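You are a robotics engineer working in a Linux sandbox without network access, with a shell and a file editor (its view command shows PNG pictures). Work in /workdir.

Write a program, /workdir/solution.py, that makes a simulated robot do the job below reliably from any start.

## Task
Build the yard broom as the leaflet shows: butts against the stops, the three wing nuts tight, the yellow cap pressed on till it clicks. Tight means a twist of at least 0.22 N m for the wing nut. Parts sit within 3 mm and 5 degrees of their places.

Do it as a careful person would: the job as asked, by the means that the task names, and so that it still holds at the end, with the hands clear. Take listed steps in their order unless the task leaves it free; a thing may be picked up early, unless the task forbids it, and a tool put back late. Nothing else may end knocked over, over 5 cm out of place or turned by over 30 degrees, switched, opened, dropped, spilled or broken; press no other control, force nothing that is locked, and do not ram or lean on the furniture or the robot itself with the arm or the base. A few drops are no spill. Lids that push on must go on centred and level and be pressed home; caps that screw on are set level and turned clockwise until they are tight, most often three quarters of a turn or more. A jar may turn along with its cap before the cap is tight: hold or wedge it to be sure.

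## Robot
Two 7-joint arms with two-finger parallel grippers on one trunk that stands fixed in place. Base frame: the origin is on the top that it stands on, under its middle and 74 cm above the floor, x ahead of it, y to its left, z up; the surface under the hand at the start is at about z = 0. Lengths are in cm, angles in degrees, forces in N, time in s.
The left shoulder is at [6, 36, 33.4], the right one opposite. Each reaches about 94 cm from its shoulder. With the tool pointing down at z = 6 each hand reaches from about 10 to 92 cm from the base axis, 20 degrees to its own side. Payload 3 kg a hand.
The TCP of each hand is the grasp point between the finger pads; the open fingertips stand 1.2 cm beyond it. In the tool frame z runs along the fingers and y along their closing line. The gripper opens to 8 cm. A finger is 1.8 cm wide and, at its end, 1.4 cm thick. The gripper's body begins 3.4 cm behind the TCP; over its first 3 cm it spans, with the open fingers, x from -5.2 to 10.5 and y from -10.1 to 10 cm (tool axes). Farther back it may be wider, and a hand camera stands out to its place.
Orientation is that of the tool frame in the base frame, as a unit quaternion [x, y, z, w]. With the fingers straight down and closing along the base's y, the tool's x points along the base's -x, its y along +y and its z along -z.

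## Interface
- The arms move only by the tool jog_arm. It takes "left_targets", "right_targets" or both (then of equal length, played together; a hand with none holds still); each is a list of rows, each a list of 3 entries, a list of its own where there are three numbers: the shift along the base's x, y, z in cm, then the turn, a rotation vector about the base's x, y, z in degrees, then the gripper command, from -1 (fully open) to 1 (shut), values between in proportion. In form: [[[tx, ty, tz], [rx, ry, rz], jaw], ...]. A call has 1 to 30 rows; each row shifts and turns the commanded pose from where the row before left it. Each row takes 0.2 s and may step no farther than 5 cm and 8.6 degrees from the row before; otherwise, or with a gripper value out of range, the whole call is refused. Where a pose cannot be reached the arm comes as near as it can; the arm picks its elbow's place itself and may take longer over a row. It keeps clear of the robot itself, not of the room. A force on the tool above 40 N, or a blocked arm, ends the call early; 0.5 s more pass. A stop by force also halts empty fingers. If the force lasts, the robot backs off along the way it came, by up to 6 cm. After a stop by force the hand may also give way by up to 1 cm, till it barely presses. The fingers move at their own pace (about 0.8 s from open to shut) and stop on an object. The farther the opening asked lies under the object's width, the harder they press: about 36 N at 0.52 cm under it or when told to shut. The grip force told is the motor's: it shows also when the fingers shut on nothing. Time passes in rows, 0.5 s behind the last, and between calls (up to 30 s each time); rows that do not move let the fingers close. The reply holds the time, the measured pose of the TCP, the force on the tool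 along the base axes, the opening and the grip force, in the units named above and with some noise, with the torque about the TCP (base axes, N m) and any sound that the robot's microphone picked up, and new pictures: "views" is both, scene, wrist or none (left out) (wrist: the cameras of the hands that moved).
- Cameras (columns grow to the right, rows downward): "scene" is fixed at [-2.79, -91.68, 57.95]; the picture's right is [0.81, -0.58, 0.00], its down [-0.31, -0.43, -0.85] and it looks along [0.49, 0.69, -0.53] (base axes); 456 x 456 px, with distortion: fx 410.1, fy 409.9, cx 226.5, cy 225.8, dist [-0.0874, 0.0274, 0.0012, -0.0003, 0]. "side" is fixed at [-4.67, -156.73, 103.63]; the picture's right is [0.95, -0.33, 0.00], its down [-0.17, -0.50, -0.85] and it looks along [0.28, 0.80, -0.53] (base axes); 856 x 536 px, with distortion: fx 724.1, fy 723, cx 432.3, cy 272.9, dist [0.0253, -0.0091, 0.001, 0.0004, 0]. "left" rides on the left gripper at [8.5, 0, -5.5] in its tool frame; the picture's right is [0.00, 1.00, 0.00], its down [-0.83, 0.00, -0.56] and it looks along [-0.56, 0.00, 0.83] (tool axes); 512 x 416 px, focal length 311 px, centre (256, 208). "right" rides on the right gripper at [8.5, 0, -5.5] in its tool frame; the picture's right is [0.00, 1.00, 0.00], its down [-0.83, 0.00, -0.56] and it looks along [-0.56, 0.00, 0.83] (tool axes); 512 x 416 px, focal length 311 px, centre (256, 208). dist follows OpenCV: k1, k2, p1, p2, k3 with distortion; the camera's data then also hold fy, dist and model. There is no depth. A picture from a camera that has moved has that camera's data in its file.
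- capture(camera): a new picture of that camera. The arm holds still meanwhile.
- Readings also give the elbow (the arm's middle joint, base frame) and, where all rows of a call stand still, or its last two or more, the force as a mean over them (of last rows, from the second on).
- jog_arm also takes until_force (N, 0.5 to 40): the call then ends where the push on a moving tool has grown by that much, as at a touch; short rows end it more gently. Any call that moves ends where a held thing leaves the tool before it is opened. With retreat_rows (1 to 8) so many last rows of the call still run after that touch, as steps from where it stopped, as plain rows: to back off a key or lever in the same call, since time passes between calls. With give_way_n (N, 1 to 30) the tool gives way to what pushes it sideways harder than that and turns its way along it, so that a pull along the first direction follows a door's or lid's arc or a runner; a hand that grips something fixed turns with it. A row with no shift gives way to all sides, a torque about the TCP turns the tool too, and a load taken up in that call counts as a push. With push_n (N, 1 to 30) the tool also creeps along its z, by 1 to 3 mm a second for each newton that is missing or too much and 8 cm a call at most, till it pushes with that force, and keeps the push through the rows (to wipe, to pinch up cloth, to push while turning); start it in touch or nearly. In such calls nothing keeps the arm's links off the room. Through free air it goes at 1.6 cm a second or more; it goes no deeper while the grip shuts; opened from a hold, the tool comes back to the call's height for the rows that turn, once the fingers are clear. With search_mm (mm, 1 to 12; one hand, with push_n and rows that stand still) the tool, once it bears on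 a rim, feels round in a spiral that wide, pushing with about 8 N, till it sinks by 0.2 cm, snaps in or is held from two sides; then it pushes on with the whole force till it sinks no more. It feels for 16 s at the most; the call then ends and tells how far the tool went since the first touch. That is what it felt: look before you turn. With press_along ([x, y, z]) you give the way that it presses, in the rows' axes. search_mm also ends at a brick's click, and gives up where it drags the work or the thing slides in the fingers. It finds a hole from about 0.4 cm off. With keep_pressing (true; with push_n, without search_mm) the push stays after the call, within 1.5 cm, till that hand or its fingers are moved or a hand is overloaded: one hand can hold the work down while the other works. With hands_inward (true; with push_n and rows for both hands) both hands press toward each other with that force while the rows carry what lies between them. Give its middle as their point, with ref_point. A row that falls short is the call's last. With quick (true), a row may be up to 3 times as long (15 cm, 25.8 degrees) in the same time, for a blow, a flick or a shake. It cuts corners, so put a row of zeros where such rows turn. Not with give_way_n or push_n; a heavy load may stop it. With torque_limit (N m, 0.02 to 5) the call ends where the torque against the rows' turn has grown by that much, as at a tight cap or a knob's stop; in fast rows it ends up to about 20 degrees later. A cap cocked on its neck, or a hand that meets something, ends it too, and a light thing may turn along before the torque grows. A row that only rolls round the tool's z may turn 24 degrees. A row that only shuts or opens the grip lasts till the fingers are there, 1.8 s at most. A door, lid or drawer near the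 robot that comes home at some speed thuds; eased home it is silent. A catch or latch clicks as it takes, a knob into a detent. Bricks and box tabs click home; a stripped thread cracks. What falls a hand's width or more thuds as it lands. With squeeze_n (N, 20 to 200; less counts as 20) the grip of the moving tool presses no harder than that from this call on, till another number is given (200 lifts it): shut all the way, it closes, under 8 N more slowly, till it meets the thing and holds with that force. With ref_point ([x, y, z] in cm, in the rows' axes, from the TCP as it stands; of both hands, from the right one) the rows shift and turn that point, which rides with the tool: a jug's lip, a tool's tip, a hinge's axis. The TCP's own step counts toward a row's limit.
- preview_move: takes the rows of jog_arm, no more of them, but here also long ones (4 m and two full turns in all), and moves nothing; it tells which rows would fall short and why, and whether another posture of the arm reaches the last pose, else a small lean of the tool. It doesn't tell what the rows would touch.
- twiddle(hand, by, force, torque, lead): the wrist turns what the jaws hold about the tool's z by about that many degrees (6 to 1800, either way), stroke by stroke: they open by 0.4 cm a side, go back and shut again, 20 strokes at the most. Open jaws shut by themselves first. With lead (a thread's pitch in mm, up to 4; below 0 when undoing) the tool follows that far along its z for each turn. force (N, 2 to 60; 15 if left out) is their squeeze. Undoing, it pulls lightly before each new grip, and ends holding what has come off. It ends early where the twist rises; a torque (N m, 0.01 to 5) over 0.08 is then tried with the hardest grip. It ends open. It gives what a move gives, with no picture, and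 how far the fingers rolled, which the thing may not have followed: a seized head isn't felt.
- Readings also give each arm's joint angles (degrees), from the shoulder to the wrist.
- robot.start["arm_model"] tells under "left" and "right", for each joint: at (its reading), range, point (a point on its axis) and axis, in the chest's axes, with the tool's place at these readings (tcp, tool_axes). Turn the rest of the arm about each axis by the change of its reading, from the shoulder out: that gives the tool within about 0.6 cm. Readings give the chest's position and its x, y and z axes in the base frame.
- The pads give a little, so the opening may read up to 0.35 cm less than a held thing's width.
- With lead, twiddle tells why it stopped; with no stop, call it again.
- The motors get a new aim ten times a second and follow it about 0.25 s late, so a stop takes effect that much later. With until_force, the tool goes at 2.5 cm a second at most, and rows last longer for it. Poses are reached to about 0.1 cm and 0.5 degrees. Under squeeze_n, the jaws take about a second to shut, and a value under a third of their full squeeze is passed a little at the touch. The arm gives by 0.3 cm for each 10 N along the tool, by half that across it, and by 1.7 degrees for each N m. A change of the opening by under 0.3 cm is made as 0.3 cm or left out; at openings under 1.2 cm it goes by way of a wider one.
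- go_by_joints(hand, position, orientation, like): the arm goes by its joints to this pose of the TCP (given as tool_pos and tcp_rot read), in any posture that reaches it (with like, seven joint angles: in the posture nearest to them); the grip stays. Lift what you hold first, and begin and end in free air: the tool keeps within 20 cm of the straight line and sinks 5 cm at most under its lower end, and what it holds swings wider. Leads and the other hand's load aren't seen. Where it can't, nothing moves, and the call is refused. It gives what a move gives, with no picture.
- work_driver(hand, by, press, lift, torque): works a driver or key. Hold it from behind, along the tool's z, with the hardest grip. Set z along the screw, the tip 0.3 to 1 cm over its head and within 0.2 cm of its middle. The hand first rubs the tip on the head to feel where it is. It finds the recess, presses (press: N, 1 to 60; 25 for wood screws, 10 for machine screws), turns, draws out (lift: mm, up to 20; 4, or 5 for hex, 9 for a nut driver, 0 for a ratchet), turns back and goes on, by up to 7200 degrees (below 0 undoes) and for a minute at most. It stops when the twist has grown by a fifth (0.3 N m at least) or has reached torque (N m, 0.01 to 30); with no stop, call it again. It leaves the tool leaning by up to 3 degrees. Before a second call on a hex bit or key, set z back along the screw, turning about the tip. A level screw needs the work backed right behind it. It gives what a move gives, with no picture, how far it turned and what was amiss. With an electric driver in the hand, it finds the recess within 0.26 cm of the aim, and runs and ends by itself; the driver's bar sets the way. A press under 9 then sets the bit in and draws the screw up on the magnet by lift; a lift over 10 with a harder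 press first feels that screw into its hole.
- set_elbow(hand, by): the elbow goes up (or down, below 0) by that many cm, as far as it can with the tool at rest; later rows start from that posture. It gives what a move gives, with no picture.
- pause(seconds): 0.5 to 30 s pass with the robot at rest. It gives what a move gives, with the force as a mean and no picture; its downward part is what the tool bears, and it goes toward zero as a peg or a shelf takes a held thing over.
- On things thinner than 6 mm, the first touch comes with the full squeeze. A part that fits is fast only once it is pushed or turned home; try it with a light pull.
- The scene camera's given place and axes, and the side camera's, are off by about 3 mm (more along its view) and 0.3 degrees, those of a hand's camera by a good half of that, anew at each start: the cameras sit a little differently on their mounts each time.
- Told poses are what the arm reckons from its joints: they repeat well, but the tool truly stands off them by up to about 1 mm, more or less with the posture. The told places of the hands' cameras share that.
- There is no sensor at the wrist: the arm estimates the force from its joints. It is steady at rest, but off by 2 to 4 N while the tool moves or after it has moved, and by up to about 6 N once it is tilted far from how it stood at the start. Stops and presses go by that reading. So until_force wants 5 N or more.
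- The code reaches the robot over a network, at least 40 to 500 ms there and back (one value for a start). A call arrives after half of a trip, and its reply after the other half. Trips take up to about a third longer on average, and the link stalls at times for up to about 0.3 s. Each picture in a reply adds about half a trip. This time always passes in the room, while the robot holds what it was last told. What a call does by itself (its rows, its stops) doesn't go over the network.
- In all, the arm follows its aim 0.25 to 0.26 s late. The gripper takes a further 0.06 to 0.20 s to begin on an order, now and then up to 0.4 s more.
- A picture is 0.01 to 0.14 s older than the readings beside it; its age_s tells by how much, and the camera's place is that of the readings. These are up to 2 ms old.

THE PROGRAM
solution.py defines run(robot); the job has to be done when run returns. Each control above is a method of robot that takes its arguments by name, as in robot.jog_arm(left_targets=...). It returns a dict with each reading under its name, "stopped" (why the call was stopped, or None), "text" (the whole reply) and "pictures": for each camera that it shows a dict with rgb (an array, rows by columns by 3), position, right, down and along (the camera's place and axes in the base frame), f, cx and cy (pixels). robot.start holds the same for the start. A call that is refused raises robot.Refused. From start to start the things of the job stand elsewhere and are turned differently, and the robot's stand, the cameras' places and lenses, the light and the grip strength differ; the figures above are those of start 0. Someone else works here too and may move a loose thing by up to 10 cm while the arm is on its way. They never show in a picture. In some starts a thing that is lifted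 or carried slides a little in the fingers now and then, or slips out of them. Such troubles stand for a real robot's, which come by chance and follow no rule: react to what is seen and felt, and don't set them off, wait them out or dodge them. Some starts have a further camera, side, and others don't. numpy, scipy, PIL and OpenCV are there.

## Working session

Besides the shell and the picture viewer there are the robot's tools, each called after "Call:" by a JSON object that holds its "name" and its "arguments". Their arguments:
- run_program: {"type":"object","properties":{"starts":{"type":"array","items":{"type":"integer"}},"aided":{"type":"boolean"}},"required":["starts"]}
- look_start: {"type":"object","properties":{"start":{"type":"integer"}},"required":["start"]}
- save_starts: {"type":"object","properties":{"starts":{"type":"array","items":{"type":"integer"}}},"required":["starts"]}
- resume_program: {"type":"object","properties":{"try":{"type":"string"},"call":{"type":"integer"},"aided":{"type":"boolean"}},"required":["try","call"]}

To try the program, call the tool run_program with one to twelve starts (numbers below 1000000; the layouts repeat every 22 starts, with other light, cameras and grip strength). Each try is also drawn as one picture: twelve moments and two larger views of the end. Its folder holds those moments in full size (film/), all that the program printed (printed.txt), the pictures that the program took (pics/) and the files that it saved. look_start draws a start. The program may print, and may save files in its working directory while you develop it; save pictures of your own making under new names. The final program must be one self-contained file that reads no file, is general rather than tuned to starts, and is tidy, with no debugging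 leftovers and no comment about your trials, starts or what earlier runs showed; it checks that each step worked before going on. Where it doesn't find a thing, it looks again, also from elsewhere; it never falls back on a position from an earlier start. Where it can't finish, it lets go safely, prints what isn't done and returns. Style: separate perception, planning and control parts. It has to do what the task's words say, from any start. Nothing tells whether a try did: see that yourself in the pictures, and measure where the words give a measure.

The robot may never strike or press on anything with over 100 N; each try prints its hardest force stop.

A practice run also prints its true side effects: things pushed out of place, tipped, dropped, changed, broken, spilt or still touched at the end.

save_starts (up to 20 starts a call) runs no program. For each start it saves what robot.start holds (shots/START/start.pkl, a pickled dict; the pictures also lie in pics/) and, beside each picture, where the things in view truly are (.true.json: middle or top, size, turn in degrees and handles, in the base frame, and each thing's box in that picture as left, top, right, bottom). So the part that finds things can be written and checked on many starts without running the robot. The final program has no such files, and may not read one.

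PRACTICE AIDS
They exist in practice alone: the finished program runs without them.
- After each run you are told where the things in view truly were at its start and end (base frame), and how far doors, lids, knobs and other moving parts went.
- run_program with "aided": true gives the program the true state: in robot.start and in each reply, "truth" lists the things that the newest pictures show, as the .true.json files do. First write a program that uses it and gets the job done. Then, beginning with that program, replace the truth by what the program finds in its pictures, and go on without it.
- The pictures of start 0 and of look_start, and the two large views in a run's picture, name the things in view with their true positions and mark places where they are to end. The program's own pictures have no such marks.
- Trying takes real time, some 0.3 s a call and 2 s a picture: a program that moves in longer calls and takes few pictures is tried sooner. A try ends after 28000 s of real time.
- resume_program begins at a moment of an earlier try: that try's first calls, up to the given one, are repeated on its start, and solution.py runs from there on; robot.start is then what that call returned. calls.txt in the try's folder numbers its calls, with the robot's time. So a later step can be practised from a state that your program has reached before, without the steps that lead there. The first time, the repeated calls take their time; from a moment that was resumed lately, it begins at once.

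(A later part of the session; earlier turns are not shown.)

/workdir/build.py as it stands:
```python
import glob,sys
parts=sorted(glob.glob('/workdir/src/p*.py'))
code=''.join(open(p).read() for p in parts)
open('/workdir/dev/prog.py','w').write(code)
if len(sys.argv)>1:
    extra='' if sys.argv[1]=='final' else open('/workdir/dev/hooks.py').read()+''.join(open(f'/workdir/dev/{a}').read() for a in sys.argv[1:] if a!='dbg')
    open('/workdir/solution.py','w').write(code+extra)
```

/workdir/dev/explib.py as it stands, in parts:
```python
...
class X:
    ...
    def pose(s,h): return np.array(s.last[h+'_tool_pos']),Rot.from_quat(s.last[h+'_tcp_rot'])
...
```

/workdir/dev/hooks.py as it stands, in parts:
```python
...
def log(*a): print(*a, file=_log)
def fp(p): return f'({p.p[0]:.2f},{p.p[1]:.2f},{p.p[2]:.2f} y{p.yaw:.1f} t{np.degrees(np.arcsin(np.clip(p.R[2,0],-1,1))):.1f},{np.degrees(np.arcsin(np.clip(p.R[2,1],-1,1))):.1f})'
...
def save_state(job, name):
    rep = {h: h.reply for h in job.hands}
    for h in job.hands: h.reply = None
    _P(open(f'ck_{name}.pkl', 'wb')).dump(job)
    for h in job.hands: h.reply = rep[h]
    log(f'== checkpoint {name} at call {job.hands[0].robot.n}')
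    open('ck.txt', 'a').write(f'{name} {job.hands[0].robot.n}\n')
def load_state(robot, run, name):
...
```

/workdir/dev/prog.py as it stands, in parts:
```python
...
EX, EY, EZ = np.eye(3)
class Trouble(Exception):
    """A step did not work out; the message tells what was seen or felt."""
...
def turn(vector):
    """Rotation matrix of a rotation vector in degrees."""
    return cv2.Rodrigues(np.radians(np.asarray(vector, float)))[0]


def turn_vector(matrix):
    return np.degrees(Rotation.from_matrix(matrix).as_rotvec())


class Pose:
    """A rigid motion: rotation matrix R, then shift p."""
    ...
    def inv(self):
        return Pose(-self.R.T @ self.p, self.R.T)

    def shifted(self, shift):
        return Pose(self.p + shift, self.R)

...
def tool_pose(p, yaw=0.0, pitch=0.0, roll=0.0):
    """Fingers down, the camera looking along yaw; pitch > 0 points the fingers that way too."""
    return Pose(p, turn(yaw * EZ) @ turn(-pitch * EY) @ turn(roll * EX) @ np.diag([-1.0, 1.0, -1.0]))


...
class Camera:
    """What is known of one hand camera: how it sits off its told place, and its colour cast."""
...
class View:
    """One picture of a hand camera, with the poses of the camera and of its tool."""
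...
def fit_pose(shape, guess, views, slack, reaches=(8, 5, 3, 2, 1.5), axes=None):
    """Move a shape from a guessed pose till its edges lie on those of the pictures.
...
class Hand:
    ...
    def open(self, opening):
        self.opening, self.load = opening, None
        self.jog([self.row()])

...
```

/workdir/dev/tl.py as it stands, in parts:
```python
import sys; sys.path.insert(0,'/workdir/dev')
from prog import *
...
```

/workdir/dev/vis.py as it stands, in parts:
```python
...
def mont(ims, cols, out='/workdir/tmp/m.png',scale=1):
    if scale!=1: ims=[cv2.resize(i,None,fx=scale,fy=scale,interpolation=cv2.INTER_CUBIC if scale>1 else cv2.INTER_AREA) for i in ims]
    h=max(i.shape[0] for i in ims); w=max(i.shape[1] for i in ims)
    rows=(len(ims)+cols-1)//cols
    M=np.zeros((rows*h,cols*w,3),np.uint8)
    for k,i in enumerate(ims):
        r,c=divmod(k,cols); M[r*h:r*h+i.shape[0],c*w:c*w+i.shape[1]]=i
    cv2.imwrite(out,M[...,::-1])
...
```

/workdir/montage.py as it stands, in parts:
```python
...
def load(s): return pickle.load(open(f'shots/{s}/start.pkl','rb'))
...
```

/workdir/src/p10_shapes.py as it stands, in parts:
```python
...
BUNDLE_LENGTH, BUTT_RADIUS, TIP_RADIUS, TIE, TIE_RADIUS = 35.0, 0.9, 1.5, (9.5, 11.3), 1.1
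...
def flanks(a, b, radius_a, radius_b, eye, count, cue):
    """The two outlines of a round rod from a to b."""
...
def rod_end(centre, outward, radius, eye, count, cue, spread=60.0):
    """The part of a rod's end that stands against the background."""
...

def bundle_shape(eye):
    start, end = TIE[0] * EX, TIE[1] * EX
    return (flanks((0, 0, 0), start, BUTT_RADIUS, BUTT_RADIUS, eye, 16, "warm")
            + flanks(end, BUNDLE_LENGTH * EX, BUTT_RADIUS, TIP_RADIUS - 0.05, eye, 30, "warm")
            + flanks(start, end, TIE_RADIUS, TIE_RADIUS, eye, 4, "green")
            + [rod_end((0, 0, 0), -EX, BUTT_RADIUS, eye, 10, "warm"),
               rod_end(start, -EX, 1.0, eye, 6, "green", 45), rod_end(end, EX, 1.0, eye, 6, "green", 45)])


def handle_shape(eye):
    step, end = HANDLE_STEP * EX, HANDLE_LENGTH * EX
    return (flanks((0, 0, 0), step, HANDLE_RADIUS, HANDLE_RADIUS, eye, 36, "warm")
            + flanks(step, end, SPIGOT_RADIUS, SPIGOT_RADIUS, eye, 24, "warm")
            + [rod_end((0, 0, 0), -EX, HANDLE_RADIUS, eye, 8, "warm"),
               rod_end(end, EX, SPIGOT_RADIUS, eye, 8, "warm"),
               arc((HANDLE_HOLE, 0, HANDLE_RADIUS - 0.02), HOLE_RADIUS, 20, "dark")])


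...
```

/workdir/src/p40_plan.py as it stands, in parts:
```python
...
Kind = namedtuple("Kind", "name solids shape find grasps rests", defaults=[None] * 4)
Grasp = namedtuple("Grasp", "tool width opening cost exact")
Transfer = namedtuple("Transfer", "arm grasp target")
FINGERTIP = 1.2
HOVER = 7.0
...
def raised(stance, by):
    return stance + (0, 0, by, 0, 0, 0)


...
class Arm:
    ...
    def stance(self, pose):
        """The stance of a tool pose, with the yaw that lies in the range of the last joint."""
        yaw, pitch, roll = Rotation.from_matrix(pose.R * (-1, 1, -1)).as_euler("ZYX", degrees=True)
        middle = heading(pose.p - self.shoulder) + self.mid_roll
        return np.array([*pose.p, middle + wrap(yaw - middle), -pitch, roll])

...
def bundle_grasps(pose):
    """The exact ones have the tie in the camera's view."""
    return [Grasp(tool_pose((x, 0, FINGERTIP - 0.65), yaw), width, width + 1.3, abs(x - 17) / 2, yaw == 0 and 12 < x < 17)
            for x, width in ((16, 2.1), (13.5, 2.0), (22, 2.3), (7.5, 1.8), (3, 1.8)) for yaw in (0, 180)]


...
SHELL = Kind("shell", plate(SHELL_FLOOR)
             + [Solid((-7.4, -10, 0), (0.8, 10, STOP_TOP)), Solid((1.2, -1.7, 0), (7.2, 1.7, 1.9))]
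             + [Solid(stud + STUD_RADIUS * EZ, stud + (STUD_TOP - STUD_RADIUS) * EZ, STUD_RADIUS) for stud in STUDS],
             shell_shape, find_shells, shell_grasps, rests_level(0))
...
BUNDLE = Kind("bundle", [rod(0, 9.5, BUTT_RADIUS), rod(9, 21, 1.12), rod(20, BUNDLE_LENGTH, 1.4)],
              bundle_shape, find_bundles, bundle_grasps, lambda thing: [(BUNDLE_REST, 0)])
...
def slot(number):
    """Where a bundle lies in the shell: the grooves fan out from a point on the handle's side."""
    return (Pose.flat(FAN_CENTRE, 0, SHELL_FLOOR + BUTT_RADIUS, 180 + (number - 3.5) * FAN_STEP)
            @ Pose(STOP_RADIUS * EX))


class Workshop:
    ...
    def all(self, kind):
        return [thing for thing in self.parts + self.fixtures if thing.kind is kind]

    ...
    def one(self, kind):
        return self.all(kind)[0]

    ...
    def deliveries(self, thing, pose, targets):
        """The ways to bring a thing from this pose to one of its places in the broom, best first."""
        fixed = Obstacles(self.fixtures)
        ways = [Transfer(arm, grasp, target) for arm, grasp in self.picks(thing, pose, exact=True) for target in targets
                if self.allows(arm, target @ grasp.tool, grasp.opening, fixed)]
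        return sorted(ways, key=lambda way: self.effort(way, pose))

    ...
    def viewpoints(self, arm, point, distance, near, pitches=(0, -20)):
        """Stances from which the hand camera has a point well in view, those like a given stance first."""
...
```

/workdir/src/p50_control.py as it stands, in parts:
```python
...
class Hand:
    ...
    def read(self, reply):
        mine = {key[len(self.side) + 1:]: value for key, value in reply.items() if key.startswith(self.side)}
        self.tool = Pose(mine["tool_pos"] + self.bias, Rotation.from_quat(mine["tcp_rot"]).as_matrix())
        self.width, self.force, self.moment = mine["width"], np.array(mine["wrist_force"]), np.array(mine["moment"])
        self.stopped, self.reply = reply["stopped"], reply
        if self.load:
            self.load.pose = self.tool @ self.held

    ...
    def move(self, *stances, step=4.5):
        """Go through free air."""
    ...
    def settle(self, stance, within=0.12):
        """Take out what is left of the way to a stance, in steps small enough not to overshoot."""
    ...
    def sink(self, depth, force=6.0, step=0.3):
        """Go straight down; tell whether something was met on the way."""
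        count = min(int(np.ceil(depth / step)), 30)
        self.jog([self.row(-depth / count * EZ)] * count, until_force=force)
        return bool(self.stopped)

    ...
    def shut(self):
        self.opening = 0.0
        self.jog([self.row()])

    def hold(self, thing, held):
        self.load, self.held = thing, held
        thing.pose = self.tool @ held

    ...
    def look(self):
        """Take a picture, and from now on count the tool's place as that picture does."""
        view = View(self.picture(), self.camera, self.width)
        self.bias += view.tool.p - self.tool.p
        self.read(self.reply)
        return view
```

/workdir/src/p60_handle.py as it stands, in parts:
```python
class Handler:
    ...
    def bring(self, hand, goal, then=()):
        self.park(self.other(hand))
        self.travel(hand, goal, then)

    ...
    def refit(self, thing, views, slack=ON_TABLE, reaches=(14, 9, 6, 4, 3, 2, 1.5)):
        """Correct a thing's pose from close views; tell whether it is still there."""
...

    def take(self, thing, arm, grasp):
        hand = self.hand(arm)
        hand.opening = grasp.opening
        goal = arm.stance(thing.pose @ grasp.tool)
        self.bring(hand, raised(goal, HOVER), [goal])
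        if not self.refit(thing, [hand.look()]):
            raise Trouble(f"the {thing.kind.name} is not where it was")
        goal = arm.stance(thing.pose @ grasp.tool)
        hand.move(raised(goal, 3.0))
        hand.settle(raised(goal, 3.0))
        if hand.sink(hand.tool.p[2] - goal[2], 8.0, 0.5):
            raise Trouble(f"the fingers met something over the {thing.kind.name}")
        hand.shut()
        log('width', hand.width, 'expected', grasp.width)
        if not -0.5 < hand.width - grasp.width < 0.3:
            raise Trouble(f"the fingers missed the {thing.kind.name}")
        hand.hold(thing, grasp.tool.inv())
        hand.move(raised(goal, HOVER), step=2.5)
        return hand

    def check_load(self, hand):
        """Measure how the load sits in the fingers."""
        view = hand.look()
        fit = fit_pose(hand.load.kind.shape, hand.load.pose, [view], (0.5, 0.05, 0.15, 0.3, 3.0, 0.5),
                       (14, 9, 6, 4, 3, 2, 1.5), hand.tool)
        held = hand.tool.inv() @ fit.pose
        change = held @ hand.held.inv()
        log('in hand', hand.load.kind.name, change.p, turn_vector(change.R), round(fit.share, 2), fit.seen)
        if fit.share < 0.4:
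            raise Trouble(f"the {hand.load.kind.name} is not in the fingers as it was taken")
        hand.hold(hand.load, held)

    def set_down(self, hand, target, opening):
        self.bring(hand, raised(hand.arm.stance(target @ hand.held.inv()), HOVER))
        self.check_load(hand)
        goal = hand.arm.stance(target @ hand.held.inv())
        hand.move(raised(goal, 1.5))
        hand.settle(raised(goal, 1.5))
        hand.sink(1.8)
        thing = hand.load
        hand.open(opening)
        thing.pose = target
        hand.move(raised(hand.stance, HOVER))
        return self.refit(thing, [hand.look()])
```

```bash
cd /workdir && cat runs/011_start2/log.txt | cut -c1-170 | head -70
```

```text
  #79 124.4 R22 [ 26.43 -60.39  42.16] [-50.2   0.1   0. ] F[ 0.3  2.  -0.1] Mz-0.05 w5.0 g0.1   
  #81 129.2 L20 [ 45.96 -19.74   8.68] [-90.8   1.1  -0.2] F[-1.3  0.9  1.2] Mz0.04 w3.38 g0.1   
  #82 130.0 L1 [ 46.   -19.74   8.72] [-90.6   1.1  -0.2] F[-1.6  0.9  1.5] Mz0.05 w3.38 g0.1 {'views': 'wrist'}  
refit bundle (46.27,-3.62,0.90 y-90.7 t1.0,0.0) -> (46.17,-3.78,0.90 y-89.8 t1.0,0.0) 0.73 84
  #83 130.8 L1 [ 46.15 -19.83   4.7 ] [-89.8   0.9  -0.1] F[-0.8 -0.5  1.1] Mz0.0 w3.38 g0.0   
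  #84 132.6 L6 [ 46.11 -19.83   1.78] [-89.8   0.9   0.1] F[-1.8 -0.3  0.3] Mz0.06 w3.38 g0.0 {'until_force': 8.0}  
  #85 133.7 L1 [ 46.11 -19.83   1.78] [-89.8   0.9   0.1] F[-1.5 -0.3  0.4] Mz0.05 w2.0 g26.1   
width 2.0 expected 2.1
  #86 134.8 L3 [ 46.08 -19.81   8.77] [-89.8   0.8  -0. ] F[-1.7 -1.  -1.4] Mz-0.12 w2.0 g25.8   
  #88 137.5 L10 [45.13  6.15  8.87] [-81.2   0.1  -0.2] F[-1.9 -0.6 -0.6] Mz0.04 w2.0 g26.0   
  #89 138.2 L1 [45.15  6.12  8.87] [-81.2   0.1  -0.2] F[-1.7 -0.4 -0.7] Mz0.04 w2.0 g26.1 {'views': 'wrist'}  
in hand bundle [0.08 0.02 0.07] [-0.01 -2.32  0.08] 0.62 37
  #90 139.0 L1 [45.12  6.07  5.35] [-81.2  -2.    0.1] F[-0.8 -0.5 -0.4] Mz0.03 w2.0 g26.0   
  #91 140.6 L5 [45.15  6.07  4.02] [-81.2  -2.    0.1] F[-1.  -0.7 -0.1] Mz-0.11 w2.0 g26.2 {'until_force': 6.0}  
touch False
  #92 142.0 L1 [45.14  6.06  4.03] [-81.2  -2.1   0.6] F[-1.7 -0.4  0.3] Mz-0.18 w2.89 g0.0   
  #93 143.0 L2 [45.11  6.09  9.03] [-81.3  -2.    0.6] F[ 0.2  2.3 -1.7] Mz-0.12 w2.89 g0.2   
  #95 144.6 L5 [35.71 15.48 13.94] [-81.4 -20.   -0.2] F[-0.7  2.  -0.9] Mz-0.11 w2.89 g0.0   
  #96 145.3 L1 [35.72 15.47 13.93] [-81.4 -20.1  -0.3] F[-0.8  1.9 -1. ] Mz-0.1 w2.89 g0.0 {'views': 'wrist'}  
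refit shell (35.12,21.92,0.00 y90.3 t0.0,0.0) -> (35.27,21.97,0.02 y90.4 t0.0,0.0) 0.96 235
refit bundle (42.81,22.14,1.50 y-81.4 t0.0,0.0) -> (43.41,22.46,1.61 y-81.9 t-0.2,0.0) 0.55 66
SEAT 7 (-0.19,0.49,0.09 y-0.5 t-0.2,0.0)
== checkpoint b7 at call 96
  #98 148.2 L10 [ 41.06 -19.68   8.66] [-90.5   0.8  -0.2] F[ 0.2  0.2 -0.3] Mz-0.1 w3.4 g0.1   
  #99 149.0 L1 [ 41.06 -19.68   8.66] [-90.5   0.9  -0.1] F[ 0.3  0.1 -0.4] Mz-0.11 w3.4 g0.0 {'views': 'wrist'}  
refit bundle (41.42,-3.62,0.90 y-90.6 t1.0,0.0) -> (41.39,-3.80,0.90 y-89.8 t1.0,0.0) 0.79 86
  #100 149.8 L1 [ 41.35 -19.85   4.78] [-90.    0.9  -0.1] F[-0.6  1.2  0.5] Mz-0.12 w3.4 g0.1   
  #101 151.7 L7 [ 41.41 -19.83   1.7 ] [-90.    0.9  -0.1] F[ 0.2  0.9 -1.1] Mz0.17 w3.4 g0.0 {'until_force': 8.0}  
  #102 152.9 L1 [ 41.41 -19.83   1.69] [-90.    1.1  -0.1] F[ 0.4  0.7 -1. ] Mz0.19 w2.0 g25.8   
width 2.0 expected 2.1
  #103 154.0 L3 [ 41.27 -19.85   8.75] [-89.7   0.9  -0.1] F[-1.8 -0.2 -0.5] Mz0.11 w2.0 g26.3   
  #105 156.6 L10 [42.4   5.8   8.79] [-84.    0.2   0.2] F[-1.8  0.7 -0.7] Mz0.1 w2.0 g25.8   
  #106 157.4 L1 [42.4   5.79  8.78] [-84.    0.2   0.2] F[-1.8  0.8 -0.6] Mz0.11 w2.0 g26.6 {'views': 'wrist'}  
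in hand bundle [0.19 0.03 0.01] [-0.01 -0.25  0.27] 0.47 36
  #107 158.2 L1 [42.45  5.64  5.33] [-83.5  -0.3   0. ] F[-1.6  2.2 -0.4] Mz0.12 w2.0 g26.6   
  #108 159.7 L5 [42.45  5.64  3.98] [-83.1  -0.2   0.1] F[-2.2  1.7 -0.7] Mz0.01 w2.0 g26.3 {'until_force': 6.0}  
touch False
  #109 160.7 L1 [42.4   5.63  3.98] [-83.1  -0.2   0.1] F[-2.9  1.8  0.5] Mz-0.01 w2.89 g0.1   
  #110 161.6 L2 [42.4   5.65  8.93] [-83.1  -0.2   0.1] F[-0.3  0.8 -0.5] Mz-0.04 w2.89 g0.0   
  #112 163.3 L5 [35.75 15.5  13.88] [-83.  -19.8  -0. ] F[-0.3  1.8 -0.5] Mz-0.18 w2.89 g0.0   
  #113 164.0 L1 [35.76 15.48 13.88] [-83.1 -19.9   0.1] F[-0.5  1.7 -0.6] Mz-0.17 w2.89 g0.1 {'views': 'wrist'}  
refit shell (35.27,21.97,0.02 y90.4 t0.0,0.0) -> (35.37,21.97,0.03 y90.7 t0.0,0.0) 0.95 232
refit bundle (40.77,21.91,1.52 y-83.7 t0.0,0.0) -> (40.78,21.85,1.58 y-83.3 t-0.1,0.0) 0.78 58
SEAT 6 (0.09,-0.11,0.05 y0.1 t-0.1,0.0)
== checkpoint b6 at call 113
  #115 166.9 L10 [ 36.27 -19.65   8.74] [-90.6   0.6   0.2] F[-1.4 -0.7 -0.3] Mz0.01 w3.4 g0.0   
  #116 167.7 L1 [ 36.26 -19.63   8.73] [-90.6   0.6   0.2] F[-1.3 -0.7 -0.4] Mz0.01 w3.4 g0.1 {'views': 'wrist'}  
refit bundle (36.58,-3.65,0.90 y-90.5 t1.0,0.0) -> (36.53,-3.82,0.90 y-89.7 t1.0,0.0) 0.77 86
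  #117 168.5 L1 [ 36.5  -19.95   4.69] [-89.6   1.1  -0.1] F[-0.6  0.5 -0.4] Mz0.01 w3.4 g0.2   
  #118 170.2 L6 [ 36.55 -19.91   1.77] [-89.6   1.1  -0.1] F[-1.5  0.3 -0.7] Mz0.12 w3.4 g0.0 {'until_force': 8.0}  
  #119 171.2 L1 [ 36.55 -19.91   1.77] [-89.6   1.2  -0.1] F[-1.5  0.1 -0.8] Mz0.12 w2.0 g26.3   
width 2.0 expected 2.1
  #120 172.3 L3 [ 36.4  -19.87   8.72] [-89.6   1.1  -0.1] F[-1.6  0.1 -0.5] Mz0.13 w2.0 g25.9   
  #122 174.9 L10 [39.82  5.83  8.88] [-85.9   6.3  -0.1] F[-1.6  0.5 -0.8] Mz0.04 w2.0 g26.3   
  #123 175.7 L1 [39.81  5.85  8.87] [-85.9   6.3  -0.1] F[-1.4  0.3 -1.2] Mz0.04 w2.0 g26.2 {'views': 'wrist'}  
in hand bundle [-0.36  0.02  0.07] [-0.01 -4.6   0.34] 0.35 34
Traceback (most recent call last):
  File "solution.py", line 1473, in run
    lay(job,B[i],k,pitch=pitch)
    ~~~^^^^^^^^^^^^^^^^^^^^^^^^
  File "solution.py", line 1458, in lay
    job.check_load(hand)
    ~~~~~~~~~~~~~~^^^^^^
  File "solution.py", line 1376, in check_load
    raise Trouble(f"the {hand.load.kind.name} is not in the fingers as it was taken")
<run_path>.Trouble: the bundle is not in the fingers as it was taken
```

View /workdir/runs/011_start2/film.png

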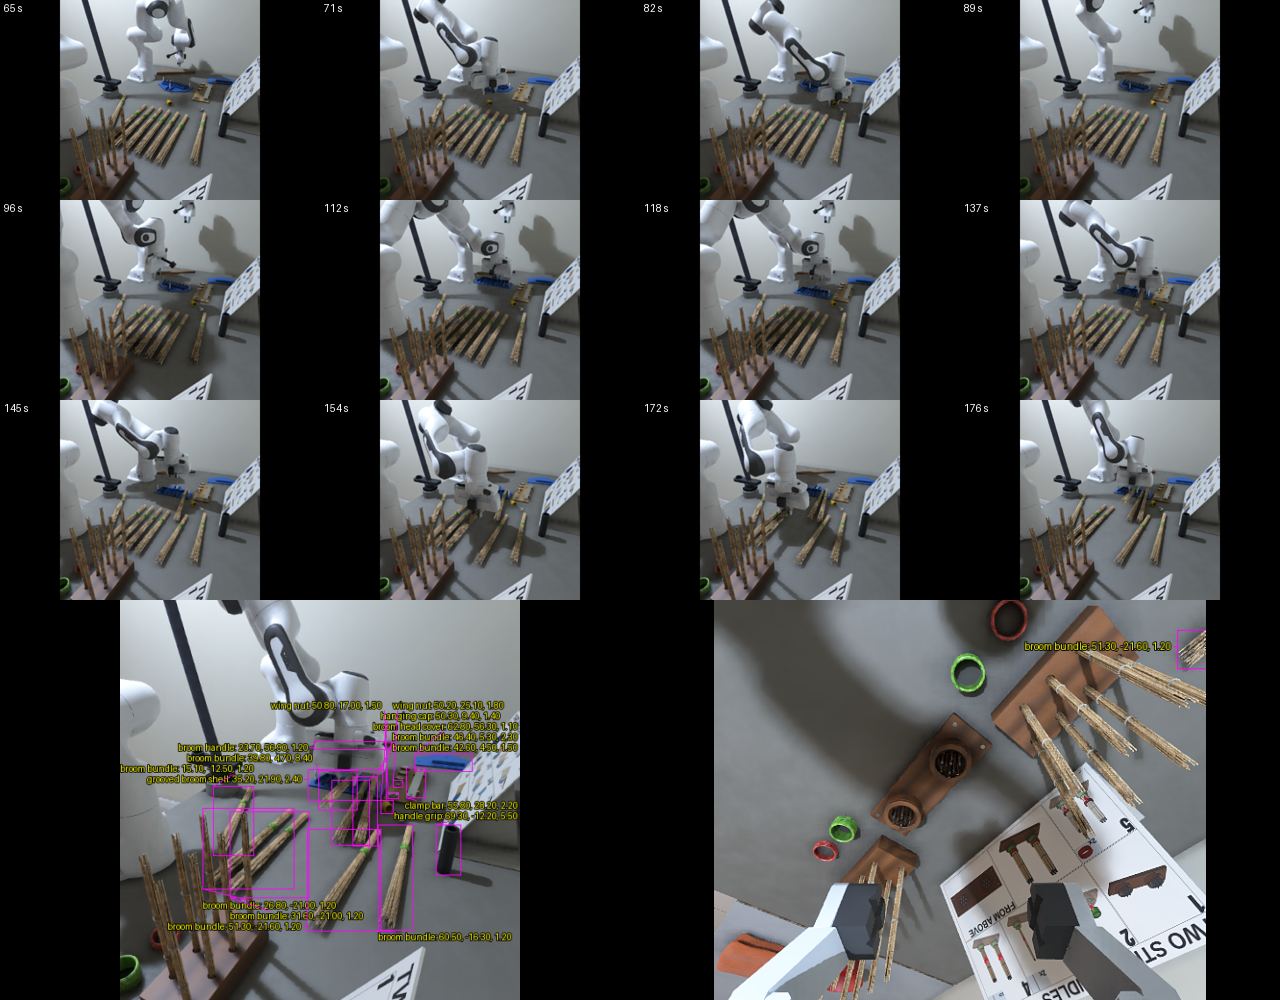

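```bash
cd /workdir && cat >> dev/tl.py <<'E'
def V(run,n):
    run=glob.glob(f'/workdir/runs/{run}*')[0]; P=pickle.load(open(f'{run}/v{n:04d}.pkl','rb'))
    c=Camera(); c.offset=Pose(*P['offset']); c.gains=P['gains']; v=View(P,c,P['width']); v.truth=P.get('truth'); return v
def raw(v,gain=1.0): return np.clip(v.rgb*gain,0,255).astype(np.uint8)
E
cat > dev/show.py <<'E'
import sys; sys.path.insert(0,'/workdir/dev')
from tl import *
ims=[]
for n in sys.argv[2:]:
    im=raw(V(sys.argv[1],int(n))).copy(); cv2.putText(im,n,(5,20),0,0.7,(255,255,0),2); ims.append(im)
mont(ims,min(len(ims),3 if len(ims)!=4 else 2))
E
python3 dev/show.py 011 82 89 96 113 116 123
```

```text
(no output)
```

View /workdir/tmp/m.png

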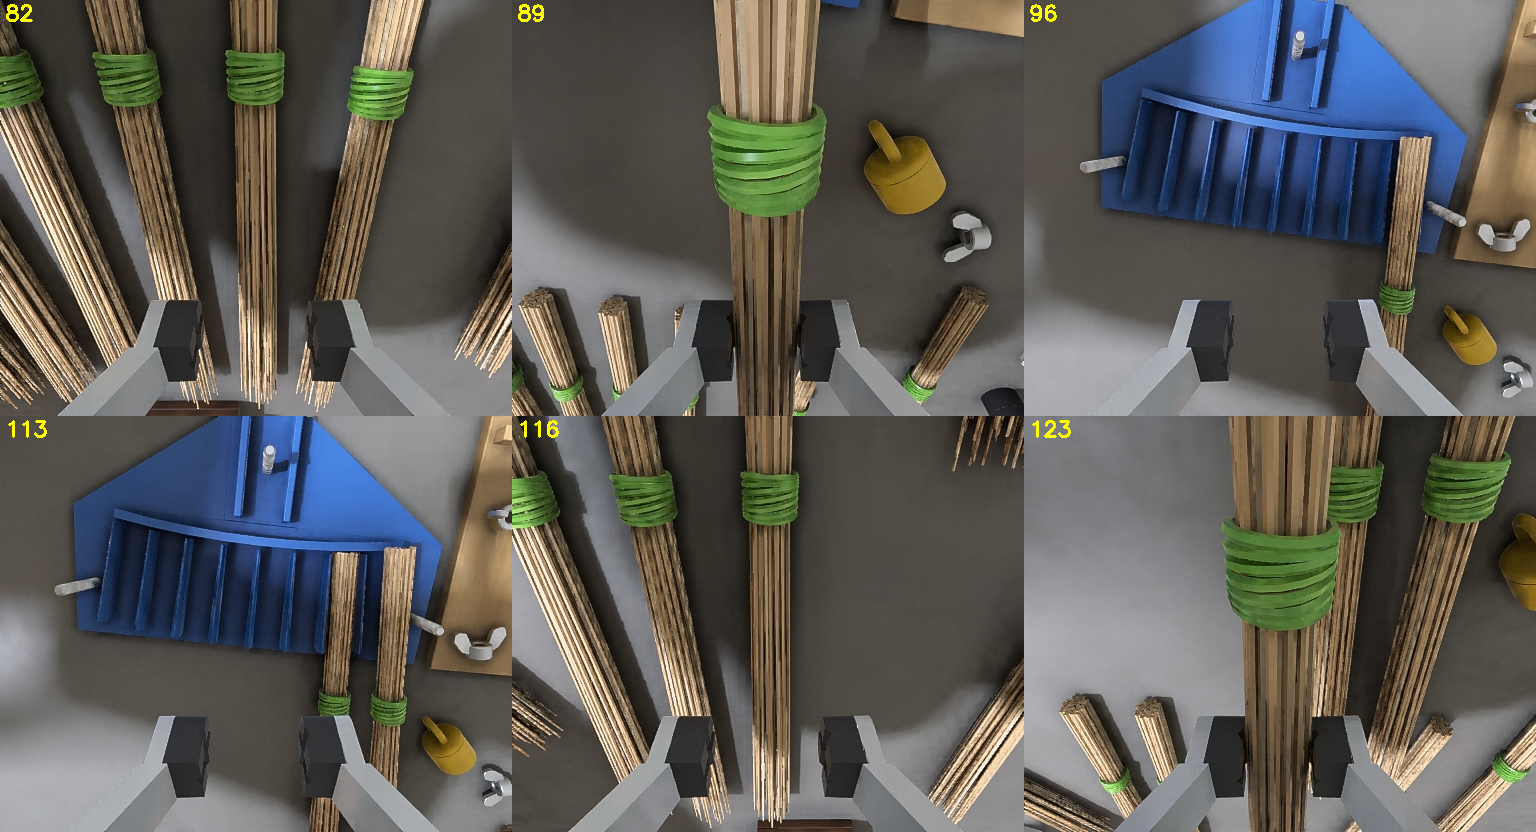

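```bash
cd /workdir
python3 - <<'E'
p='src/p10_shapes.py'; s=open(p).read()
a=s.index('def bundle_shape'); b=s.index('def handle_shape')
s=s[:a]+'''def bundle_shape(eye):
    """From close by, the stripes of the sticks drown all but the tie. Its ends are less exact than the butt."""
    start, end = TIE[0] * EX, TIE[1] * EX
    close = np.hypot(eye[1], eye[2]) < 8.0
    tie = (flanks(start, end, TIE_RADIUS, TIE_RADIUS, eye, 12 if close else 4, "green")
           + [rod_end(centre, outward, 1.0, eye, 12 if close else 3, "green", 45)
              for centre, outward in ((start, -EX), (end, EX))])
    if close:
        return tie
    return (tie + flanks((0, 0, 0), start, BUTT_RADIUS, BUTT_RADIUS, eye, 16, "warm")
            + flanks(end, BUNDLE_LENGTH * EX, BUTT_RADIUS, TIP_RADIUS - 0.05, eye, 30, "warm")
            + [rod_end((0, 0, 0), -EX, BUTT_RADIUS, eye, 20, "warm")])


'''+s[b:]
open(p,'w').write(s)
p='src/p40_plan.py'; s=open(p).read()
s=s.replace('''Grasp = namedtuple("Grasp", "tool width opening cost exact")''','''Grasp = namedtuple("Grasp", "tool width opening cost exact peek", defaults=[0.0])''')
s=s.replace('''    return [Grasp(tool_pose((x, 0, FINGERTIP - 0.65), yaw), width, width + 1.3, abs(x - 17) / 2, yaw == 0 and 12 < x < 17)
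''','''    return [Grasp(tool_pose((x, 0, FINGERTIP - 0.6), yaw), width, width + 1.3, abs(x - 17) / 2, yaw == 0 and 12 < x < 17,
                  max(x - 5, 0) * (yaw == 0))
''')
open(p,'w').write(s)
p='src/p60_handle.py'; s=open(p).read()
a=s.index('    def take(self'); b=s.index('    def set_down')
s=s[:a]+'''    def take(self, thing, arm, grasp):
        hand = self.hand(arm)
        hand.opening = grasp.opening
        tool = thing.pose @ grasp.tool
        goal = arm.stance(tool)
        self.bring(hand, raised(arm.stance(tool @ Pose(grasp.peek * EX)), HOVER), [raised(goal, HOVER), goal])
        if not self.refit(thing, [hand.look()]):
            raise Trouble(f"the {thing.kind.name} is not where it was")
        goal = arm.stance(thing.pose @ grasp.tool)
        hand.move(raised(goal, HOVER), raised(goal, 3.0))
        hand.settle(raised(goal, 3.0))
        if hand.sink(hand.tool.p[2] - goal[2], 8.0, 0.5):
            raise Trouble(f"the fingers met something over the {thing.kind.name}")
        hand.shut()
        log('width', hand.width, 'expected', grasp.width)
        if not -0.5 < hand.width - grasp.width < 0.3:
            raise Trouble(f"the fingers missed the {thing.kind.name}")
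        off = (hand.tool.inv() @ thing.pose @ grasp.tool).p
        hand.hold(thing, grasp.tool.inv().shifted(off * (1, 0, 1)))
        hand.seen = self.see_load(hand) if thing.kind is BUNDLE else hand.held
        hand.move(raised(goal, HOVER), step=2.5)
        return hand

    def see_load(self, hand):
        """How the load sits in the fingers, by the hand's camera."""
        view = hand.look()
        slack = (0.5, 0.05, 0.15, 0.3, 1.0 if hand.load.kind is BUNDLE else 3.0, 0.5)
        fit = fit_pose(hand.load.kind.shape, hand.load.pose, [view], slack, (20, 14, 9, 6, 4, 3, 2, 1.5), hand.tool)
        held = hand.tool.inv() @ fit.pose
        change = held @ hand.held.inv()
        log('in hand', hand.load.kind.name, change.p, turn_vector(change.R), round(fit.share, 2), fit.seen)
        if fit.share < 0.3:
            raise Trouble(f"the {hand.load.kind.name} is not in the fingers as it was taken")
        return held

    def check_load(self, hand):
        seen = self.see_load(hand)
        hand.hold(hand.load, seen @ hand.seen.inv() @ hand.held)
        hand.seen = seen

'''+s[b:]
open(p,'w').write(s)
E
cat > dev/e2.py <<'E'
def look_at(job,hand,point,dist=20):
    st=job.shop.viewpoints(hand.arm,point,dist,hand.stance)[0]; job.bring(hand,st); return job.look(hand)
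def lay(job,b,k,gap=0.05):
    w=job.shop; sh=w.one(SHELL)
    way=w.deliveries(b,b.pose,[sh.pose@slot(k).shifted(1.8*EZ)])[0]; hand=job.take(b,way.arm,way.grasp)
    def at(g): return hand.arm.stance(sh.pose@slot(k)@Pose((g,0,0.95),turn(-3*EY))@hand.held.inv())
    job.bring(hand,raised(at(0.8),5))
    job.check_load(hand)
    hand.move(raised(at(0.8),1.5))
    log('touch',hand.sink(hand.tool.p[2]-at(0.8)[2],6,0.5))
    hand.move(at(0.35)); hand.move(at(gap)); log('goal',at(gap))
    hand.open(hand.width+0.9); b.pose=sh.pose@slot(k); b.fitted=True
    hand.move(raised(hand.stance,5))
    v=look_at(job,hand,sh.pose((-2,0,2))); job.refit(sh,[v])
    for x in w.all(BUNDLE):
        if x.fitted:
            if x is b: x.k=k
            x.pose=sh.pose@slot(x.k); f=fit_pose(bundle_shape,x.pose,[v],(0.5,0.3,0.05,0,0.2,1),(9,6,4,3,2,1.5))
            log('SEAT',x.k,fp((sh.pose@slot(x.k)).inv()@f.pose),round(f.share,2))
def run(robot):
    job=load_state(robot,'010_start2','shell'); w=job.shop
    try:
        B=sorted(w.all(BUNDLE),key=lambda b:b.pose.p[0])
        for i,k in ((5,7),(4,6),(3,5),(2,4),(1,3),(6,2),(7,1),(0,0)):
            lay(job,B[i],k)
            save_state(job,f'b{k}')
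    except Exception: traceback.print_exc(file=_log); traceback.print_exc()
E
python3 build.py e2.py
```

```text
(no output)
```

Call:
{"name": "resume_program", "arguments": {"try": "010_start2", "call": 77}}

```text
start 2: the program ran to its end; ended at 258 s after 122 calls; force stops 0; side effects: none; picture: runs/012_start2/film.png
truly, at the start (base frame, cm): grooved broom shell middle [31.6, 27.9, 2.4], turned -100.0 degrees; broom bundle middle [15.1, -12.5, 1.2], turned -68.0 degrees; broom bundle middle [26.8, -21.0, 1.2], turned -90.0 degrees; broom bundle middle [31.6, -21.0, 1.2], turned -90.0 degrees; broom bundle middle [36.4, -21.0, 1.2], turned -90.0 degrees; broom bundle middle [41.2, -21.0, 1.2], turned -90.0 degrees; broom bundle middle [46.0, -21.0, 1.2], turned -90.0 degrees; broom bundle middle [50.7, -21.6, 1.2], turned -91.0 degrees; broom bundle middle [60.5, -16.3, 1.2], turned -85.0 degrees; broom handle middle [28.5, 13.3, 1.2], turned 179.0 degrees; handle grip middle [69.3, -12.2, 5.5], turned 17.0 degrees; clamp bar middle [55.8, 28.2, 2.2], turned 2.0 degrees; broom head cover middle [62.8, 56.3, 1.1], turned 98.0 degrees; washer middle [49.8, 39.6, 1.8], turned 92.0 degrees; washer middle [50.0, 34.6, 1.8], turned 92.0 degrees; washer middle [50.1, 29.6, 1.8], turned 92.0 degrees
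truly, at the end (base frame, cm): grooved broom shell middle [35.1, 22.4, 2.4], turned 90.0 degrees; broom bundle middle [15.1, -12.5, 1.2], turned -68.0 degrees; broom bundle middle [33.9, 4.5, 1.5], turned -94.0 degrees; broom bundle middle [36.8, 4.4, 1.5], turned -89.0 degrees; broom bundle middle [39.7, 4.5, 1.5], turned -85.0 degrees; broom bundle middle [42.5, 4.6, 1.5], turned -83.0 degrees; broom bundle middle [45.4, 4.9, 1.5], turned -79.0 degrees; broom bundle middle [30.8, 4.7, 1.5], turned -99.0 degrees; broom bundle middle [60.5, -16.3, 1.2], turned -85.0 degrees; broom handle middle [23.7, 56.9, 1.2], turned -150.0 degrees; handle grip middle [69.3, -12.2, 5.5], turned 17.0 degrees; clamp bar middle [55.8, 28.2, 2.2], turned 2.0 degrees; broom head cover middle [62.8, 56.3, 1.1], turned 98.0 degrees; washer middle [49.8, 39.6, 1.8], turned 92.0 degrees; washer middle [50.0, 34.6, 1.8], turned 92.0 degrees; hanging cap middle [50.3, 9.4, 1.4], turned -133.0 degrees
Traceback (most recent call last):
  File "solution.py", line 1489, in run
    lay(job,B[i],k)
    ~~~^^^^^^^^^^^^
  File "solution.py", line 1469, in lay
    way=w.deliveries(b,b.pose,[sh.pose@slot(k).shifted(1.8*EZ)])[0]; hand=job.take(b,way.arm,way.grasp)
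        ~~~~~~~~~~~~~~~~~~~~~~~~~~~~~~~~~~~~~~~~~~~~~~~~~~~~~~~~^^^
IndexError: list index out of range
```

```bash
cd /workdir && grep -v '^  #' runs/012_start2/log.txt | cut -c1-170 | head -90; grep -A14 'checkpoint b6' runs/012_start2/log.txt | cut -c1-150 | tail -3;  grep -B12 -m1 'SEAT' runs/012_start2/log.txt | cut -c1-150
```

```text
refit bundle (46.27,-3.62,0.90 y-90.7 t1.0,0.0) -> (46.22,-3.65,0.90 y-90.3 t1.0,0.0) 0.75 108
width 2.0 expected 2.1
in hand bundle [ 0.08 -0.01 -0.03] [ 0.    0.13 -0.1 ] 0.65 48
in hand bundle [ 0.07 -0.01 -0.02] [ 0.    0.08 -0.05] 0.69 48
touch False
goal [ 45.2    6.31   3.84 -81.33   2.95  -0.  ]
refit shell (35.12,21.92,0.00 y90.3 t0.0,0.0) -> (35.26,22.01,0.01 y90.5 t0.0,0.0) 0.9 223
SEAT 7 (0.60,-0.01,0.00 y-0.1 t0.0,0.0) 0.63
== checkpoint b7 at call 99
refit bundle (41.42,-3.62,0.90 y-90.6 t1.0,0.0) -> (41.35,-3.66,0.90 y-89.7 t1.0,0.0) 0.89 108
width 2.0 expected 2.1
in hand bundle [ 0.1   0.02 -0.02] [-0.01  0.12  0.24] 0.69 48
in hand bundle [ 0.1   0.02 -0.03] [-0.01  0.14  0.22] 0.67 48
touch False
goal [ 42.55   6.04   3.92 -83.61   3.02   0.  ]
refit shell (35.26,22.01,0.01 y90.5 t0.0,0.0) -> (35.25,22.08,0.03 y90.9 t0.0,0.0) 0.88 224
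SEAT 6 (0.64,0.07,0.00 y-0.7 t-0.0,-0.0) 0.77
SEAT 7 (0.08,0.23,0.00 y-1.3 t-0.0,-0.0) 0.54
== checkpoint b6 at call 119
refit bundle (36.58,-3.65,0.90 y-90.5 t1.0,0.0) -> (36.61,-3.66,0.90 y-90.1 t1.0,0.0) 0.72 108
width 2.0 expected 2.1
in hand bundle [0.13 0.01 0.01] [-0.   -0.04  0.15] 0.67 48
in hand bundle [0.1  0.01 0.03] [-0.   -0.12  0.14] 0.67 48
touch False
goal [ 39.79   5.88   3.95 -85.57   2.92   0.  ]
refit shell (35.25,22.08,0.03 y90.9 t0.0,0.0) -> (35.23,22.19,0.05 y91.1 t0.0,0.0) 0.86 222
SEAT 6 (0.67,0.11,0.00 y-1.0 t-0.0,-0.0) 0.68
SEAT 7 (0.05,0.22,0.00 y-1.4 t-0.0,-0.0) 0.57
SEAT 5 (0.54,0.02,0.00 y-0.1 t0.0,0.0) 0.61
== checkpoint b5 at call 139
refit bundle (31.90,-3.77,0.90 y-90.7 t1.0,0.0) -> (31.75,-3.63,0.90 y-89.8 t1.0,0.0) 0.81 108
width 2.0 expected 2.1
in hand bundle [0.08 0.01 0.  ] [-0.    0.01  0.1 ] 0.67 48
in hand bundle [0.06 0.   0.02] [-0.   -0.07  0.04] 0.62 48
touch False
goal [ 36.99   5.86   3.96 -87.75   2.93   0.  ]
refit shell (35.23,22.19,0.05 y91.1 t0.0,0.0) -> (35.23,22.32,0.05 y91.0 t0.0,0.0) 0.89 222
SEAT 6 (0.02,0.05,0.00 y-0.6 t-0.0,-0.0) 0.61
SEAT 7 (0.05,0.20,0.00 y-1.3 t-0.0,-0.0) 0.57
SEAT 4 (0.57,0.04,0.00 y0.1 t0.0,-0.0) 0.69
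SEAT 5 (0.01,0.09,0.00 y-0.9 t0.0,0.0) 0.7
== checkpoint b4 at call 159
refit bundle (26.90,-3.63,0.90 y-90.3 t1.0,0.0) -> (26.95,-3.65,0.90 y-89.6 t1.0,0.0) 0.9 108
width 2.0 expected 2.1
in hand bundle [0.12 0.03 0.  ] [-0.01 -0.05  0.36] 0.62 48
in hand bundle [0.11 0.03 0.01] [-0.01 -0.02  0.34] 0.65 48
touch False
goal [ 34.08   5.97   3.91 -90.22   3.03  -0.  ]
refit shell (35.23,22.32,0.05 y91.0 t0.0,0.0) -> (35.23,22.37,0.04 y90.7 t0.0,0.0) 0.86 222
SEAT 6 (0.03,0.01,0.00 y-0.3 t-0.0,-0.0) 0.63
SEAT 3 (0.01,-0.06,0.00 y0.8 t0.0,-0.0) 0.71
SEAT 7 (0.06,-0.03,0.00 y-0.3 t-0.0,-0.0) 0.71
SEAT 4 (0.63,0.08,0.00 y-0.5 t0.0,0.0) 0.63
SEAT 5 (0.02,0.04,0.00 y-0.5 t0.0,0.0) 0.65
== checkpoint b3 at call 179
refit bundle (51.12,-4.24,0.90 y-91.0 t1.0,0.0) -> (51.09,-4.25,0.90 y-90.3 t1.0,0.0) 0.85 108
width 2.0 expected 2.1
in hand bundle [ 0.14  0.04 -0.02] [-0.01  0.07  0.48] 0.65 48
in hand bundle [ 0.13  0.04 -0.01] [-0.01  0.07  0.37] 0.65 48
touch False
goal [ 31.15   6.14   3.88 -92.94   2.99   0.01]
refit shell (35.23,22.37,0.04 y90.7 t0.0,0.0) -> (35.24,22.47,0.04 y90.3 t0.0,0.0) 0.84 223
SEAT 2 (-0.00,-0.08,0.00 y0.4 t0.0,-0.0) 0.77
SEAT 6 (0.03,-0.01,0.00 y0.1 t0.0,-0.0) 0.64
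SEAT 3 (0.00,-0.12,0.00 y1.2 t0.0,-0.0) 0.71
SEAT 7 (0.06,0.14,0.00 y-0.6 t-0.0,-0.0) 0.53
SEAT 4 (-0.01,0.08,0.00 y-0.1 t0.0,0.0) 0.65
SEAT 5 (0.02,0.02,0.00 y0.3 t0.0,-0.0) 0.62
== checkpoint b2 at call 199
Traceback (most recent call last):
  File "solution.py", line 1489, in run
    lay(job,B[i],k)
    ~~~^^^^^^^^^^^^
  File "solution.py", line 1469, in lay
    way=w.deliveries(b,b.pose,[sh.pose@slot(k).shifted(1.8*EZ)])[0]; hand=job.take(b,way.arm,way.grasp)
        ~~~~~~~~~~~~~~~~~~~~~~~~~~~~~~~~~~~~~~~~~~~~~~~~~~~~~~~~^^^
IndexError: list index out of range
  #130 183.6 L1 [39.71  5.02  8.94] [-85.8   3.1   0. ] F[-1.3  0.  -1.1] Mz0.0 w2.0 g26.1 {'views': 'wrist'}  
in hand bundle [0.1  0.01 0.03] [-0.   -0.12  0.14] 0.67 48
  #131 184.3 L1 [39.8   5.12  5.51] [-85.8   3.2   0.1] F[-2.3  0.7  0.3] Mz0.22 w2.0 g25.7   
in hand bundle [ 0.07 -0.01 -0.02] [ 0.    0.08 -0.05] 0.69 48
  #91 140.8 L1 [45.26  5.52  5.41] [-81.    2.9   0.2] F[-0.4  0.1 -1.3] Mz0.02 w2.0 g25.8   
  #92 142.2 L4 [45.25  5.54  3.8 ] [-81.1   2.9   0.2] F[-0.5  0.6  0.7] Mz0.19 w2.0 g25.7 {'until_force': 6}  
touch False
  #93 142.9 L1 [45.11  5.87  3.9 ] [-81.6   3.   -0.3] F[-0.2  1.6 -0.8] Mz0.18 w2.0 g26.4   
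  #94 143.7 L1 [45.12  6.27  3.9 ] [-81.1   2.8   0.3] F[-0.8  0.9 -1.5] Mz0.05 w2.0 g25.7   
goal [ 45.2    6.31   3.84 -81.33   2.95  -0.  ]
  #95 145.1 L1 [45.12  6.27  3.9 ] [-81.1   2.8   0.3] F[-0.8  1.2 -1.2] Mz0.05 w2.89 g0.1   
  #96 146.1 L2 [45.07  6.31  8.92] [-81.1   2.8   0.3] F[-0.2  1.  -1.3] Mz-0.07 w2.89 g0.0   
  #98 147.9 L6 [35.07 19.61 14.62] [-81.2   0.3  -0.3] F[-0.5 -1.5  0.7] Mz-0.1 w2.89 g0.1   
  #99 148.6 L1 [35.03 19.68 14.63] [-81.1   0.2  -0.4] F[ 0.4 -1.7  0.8] Mz-0.08 w2.89 g0.0 {'views': 'wrist'}  
refit shell (35.12,21.92,0.00 y90.3 t0.0,0.0) -> (35.26,22.01,0.01 y90.5 t0.0,0.0) 0.9 223
SEAT 7 (0.60,-0.01,0.00 y-0.1 t0.0,0.0) 0.63
```

```bash
cd /workdir && python3 dev/show.py 012 99 159 199
```

```text
(no output)
```

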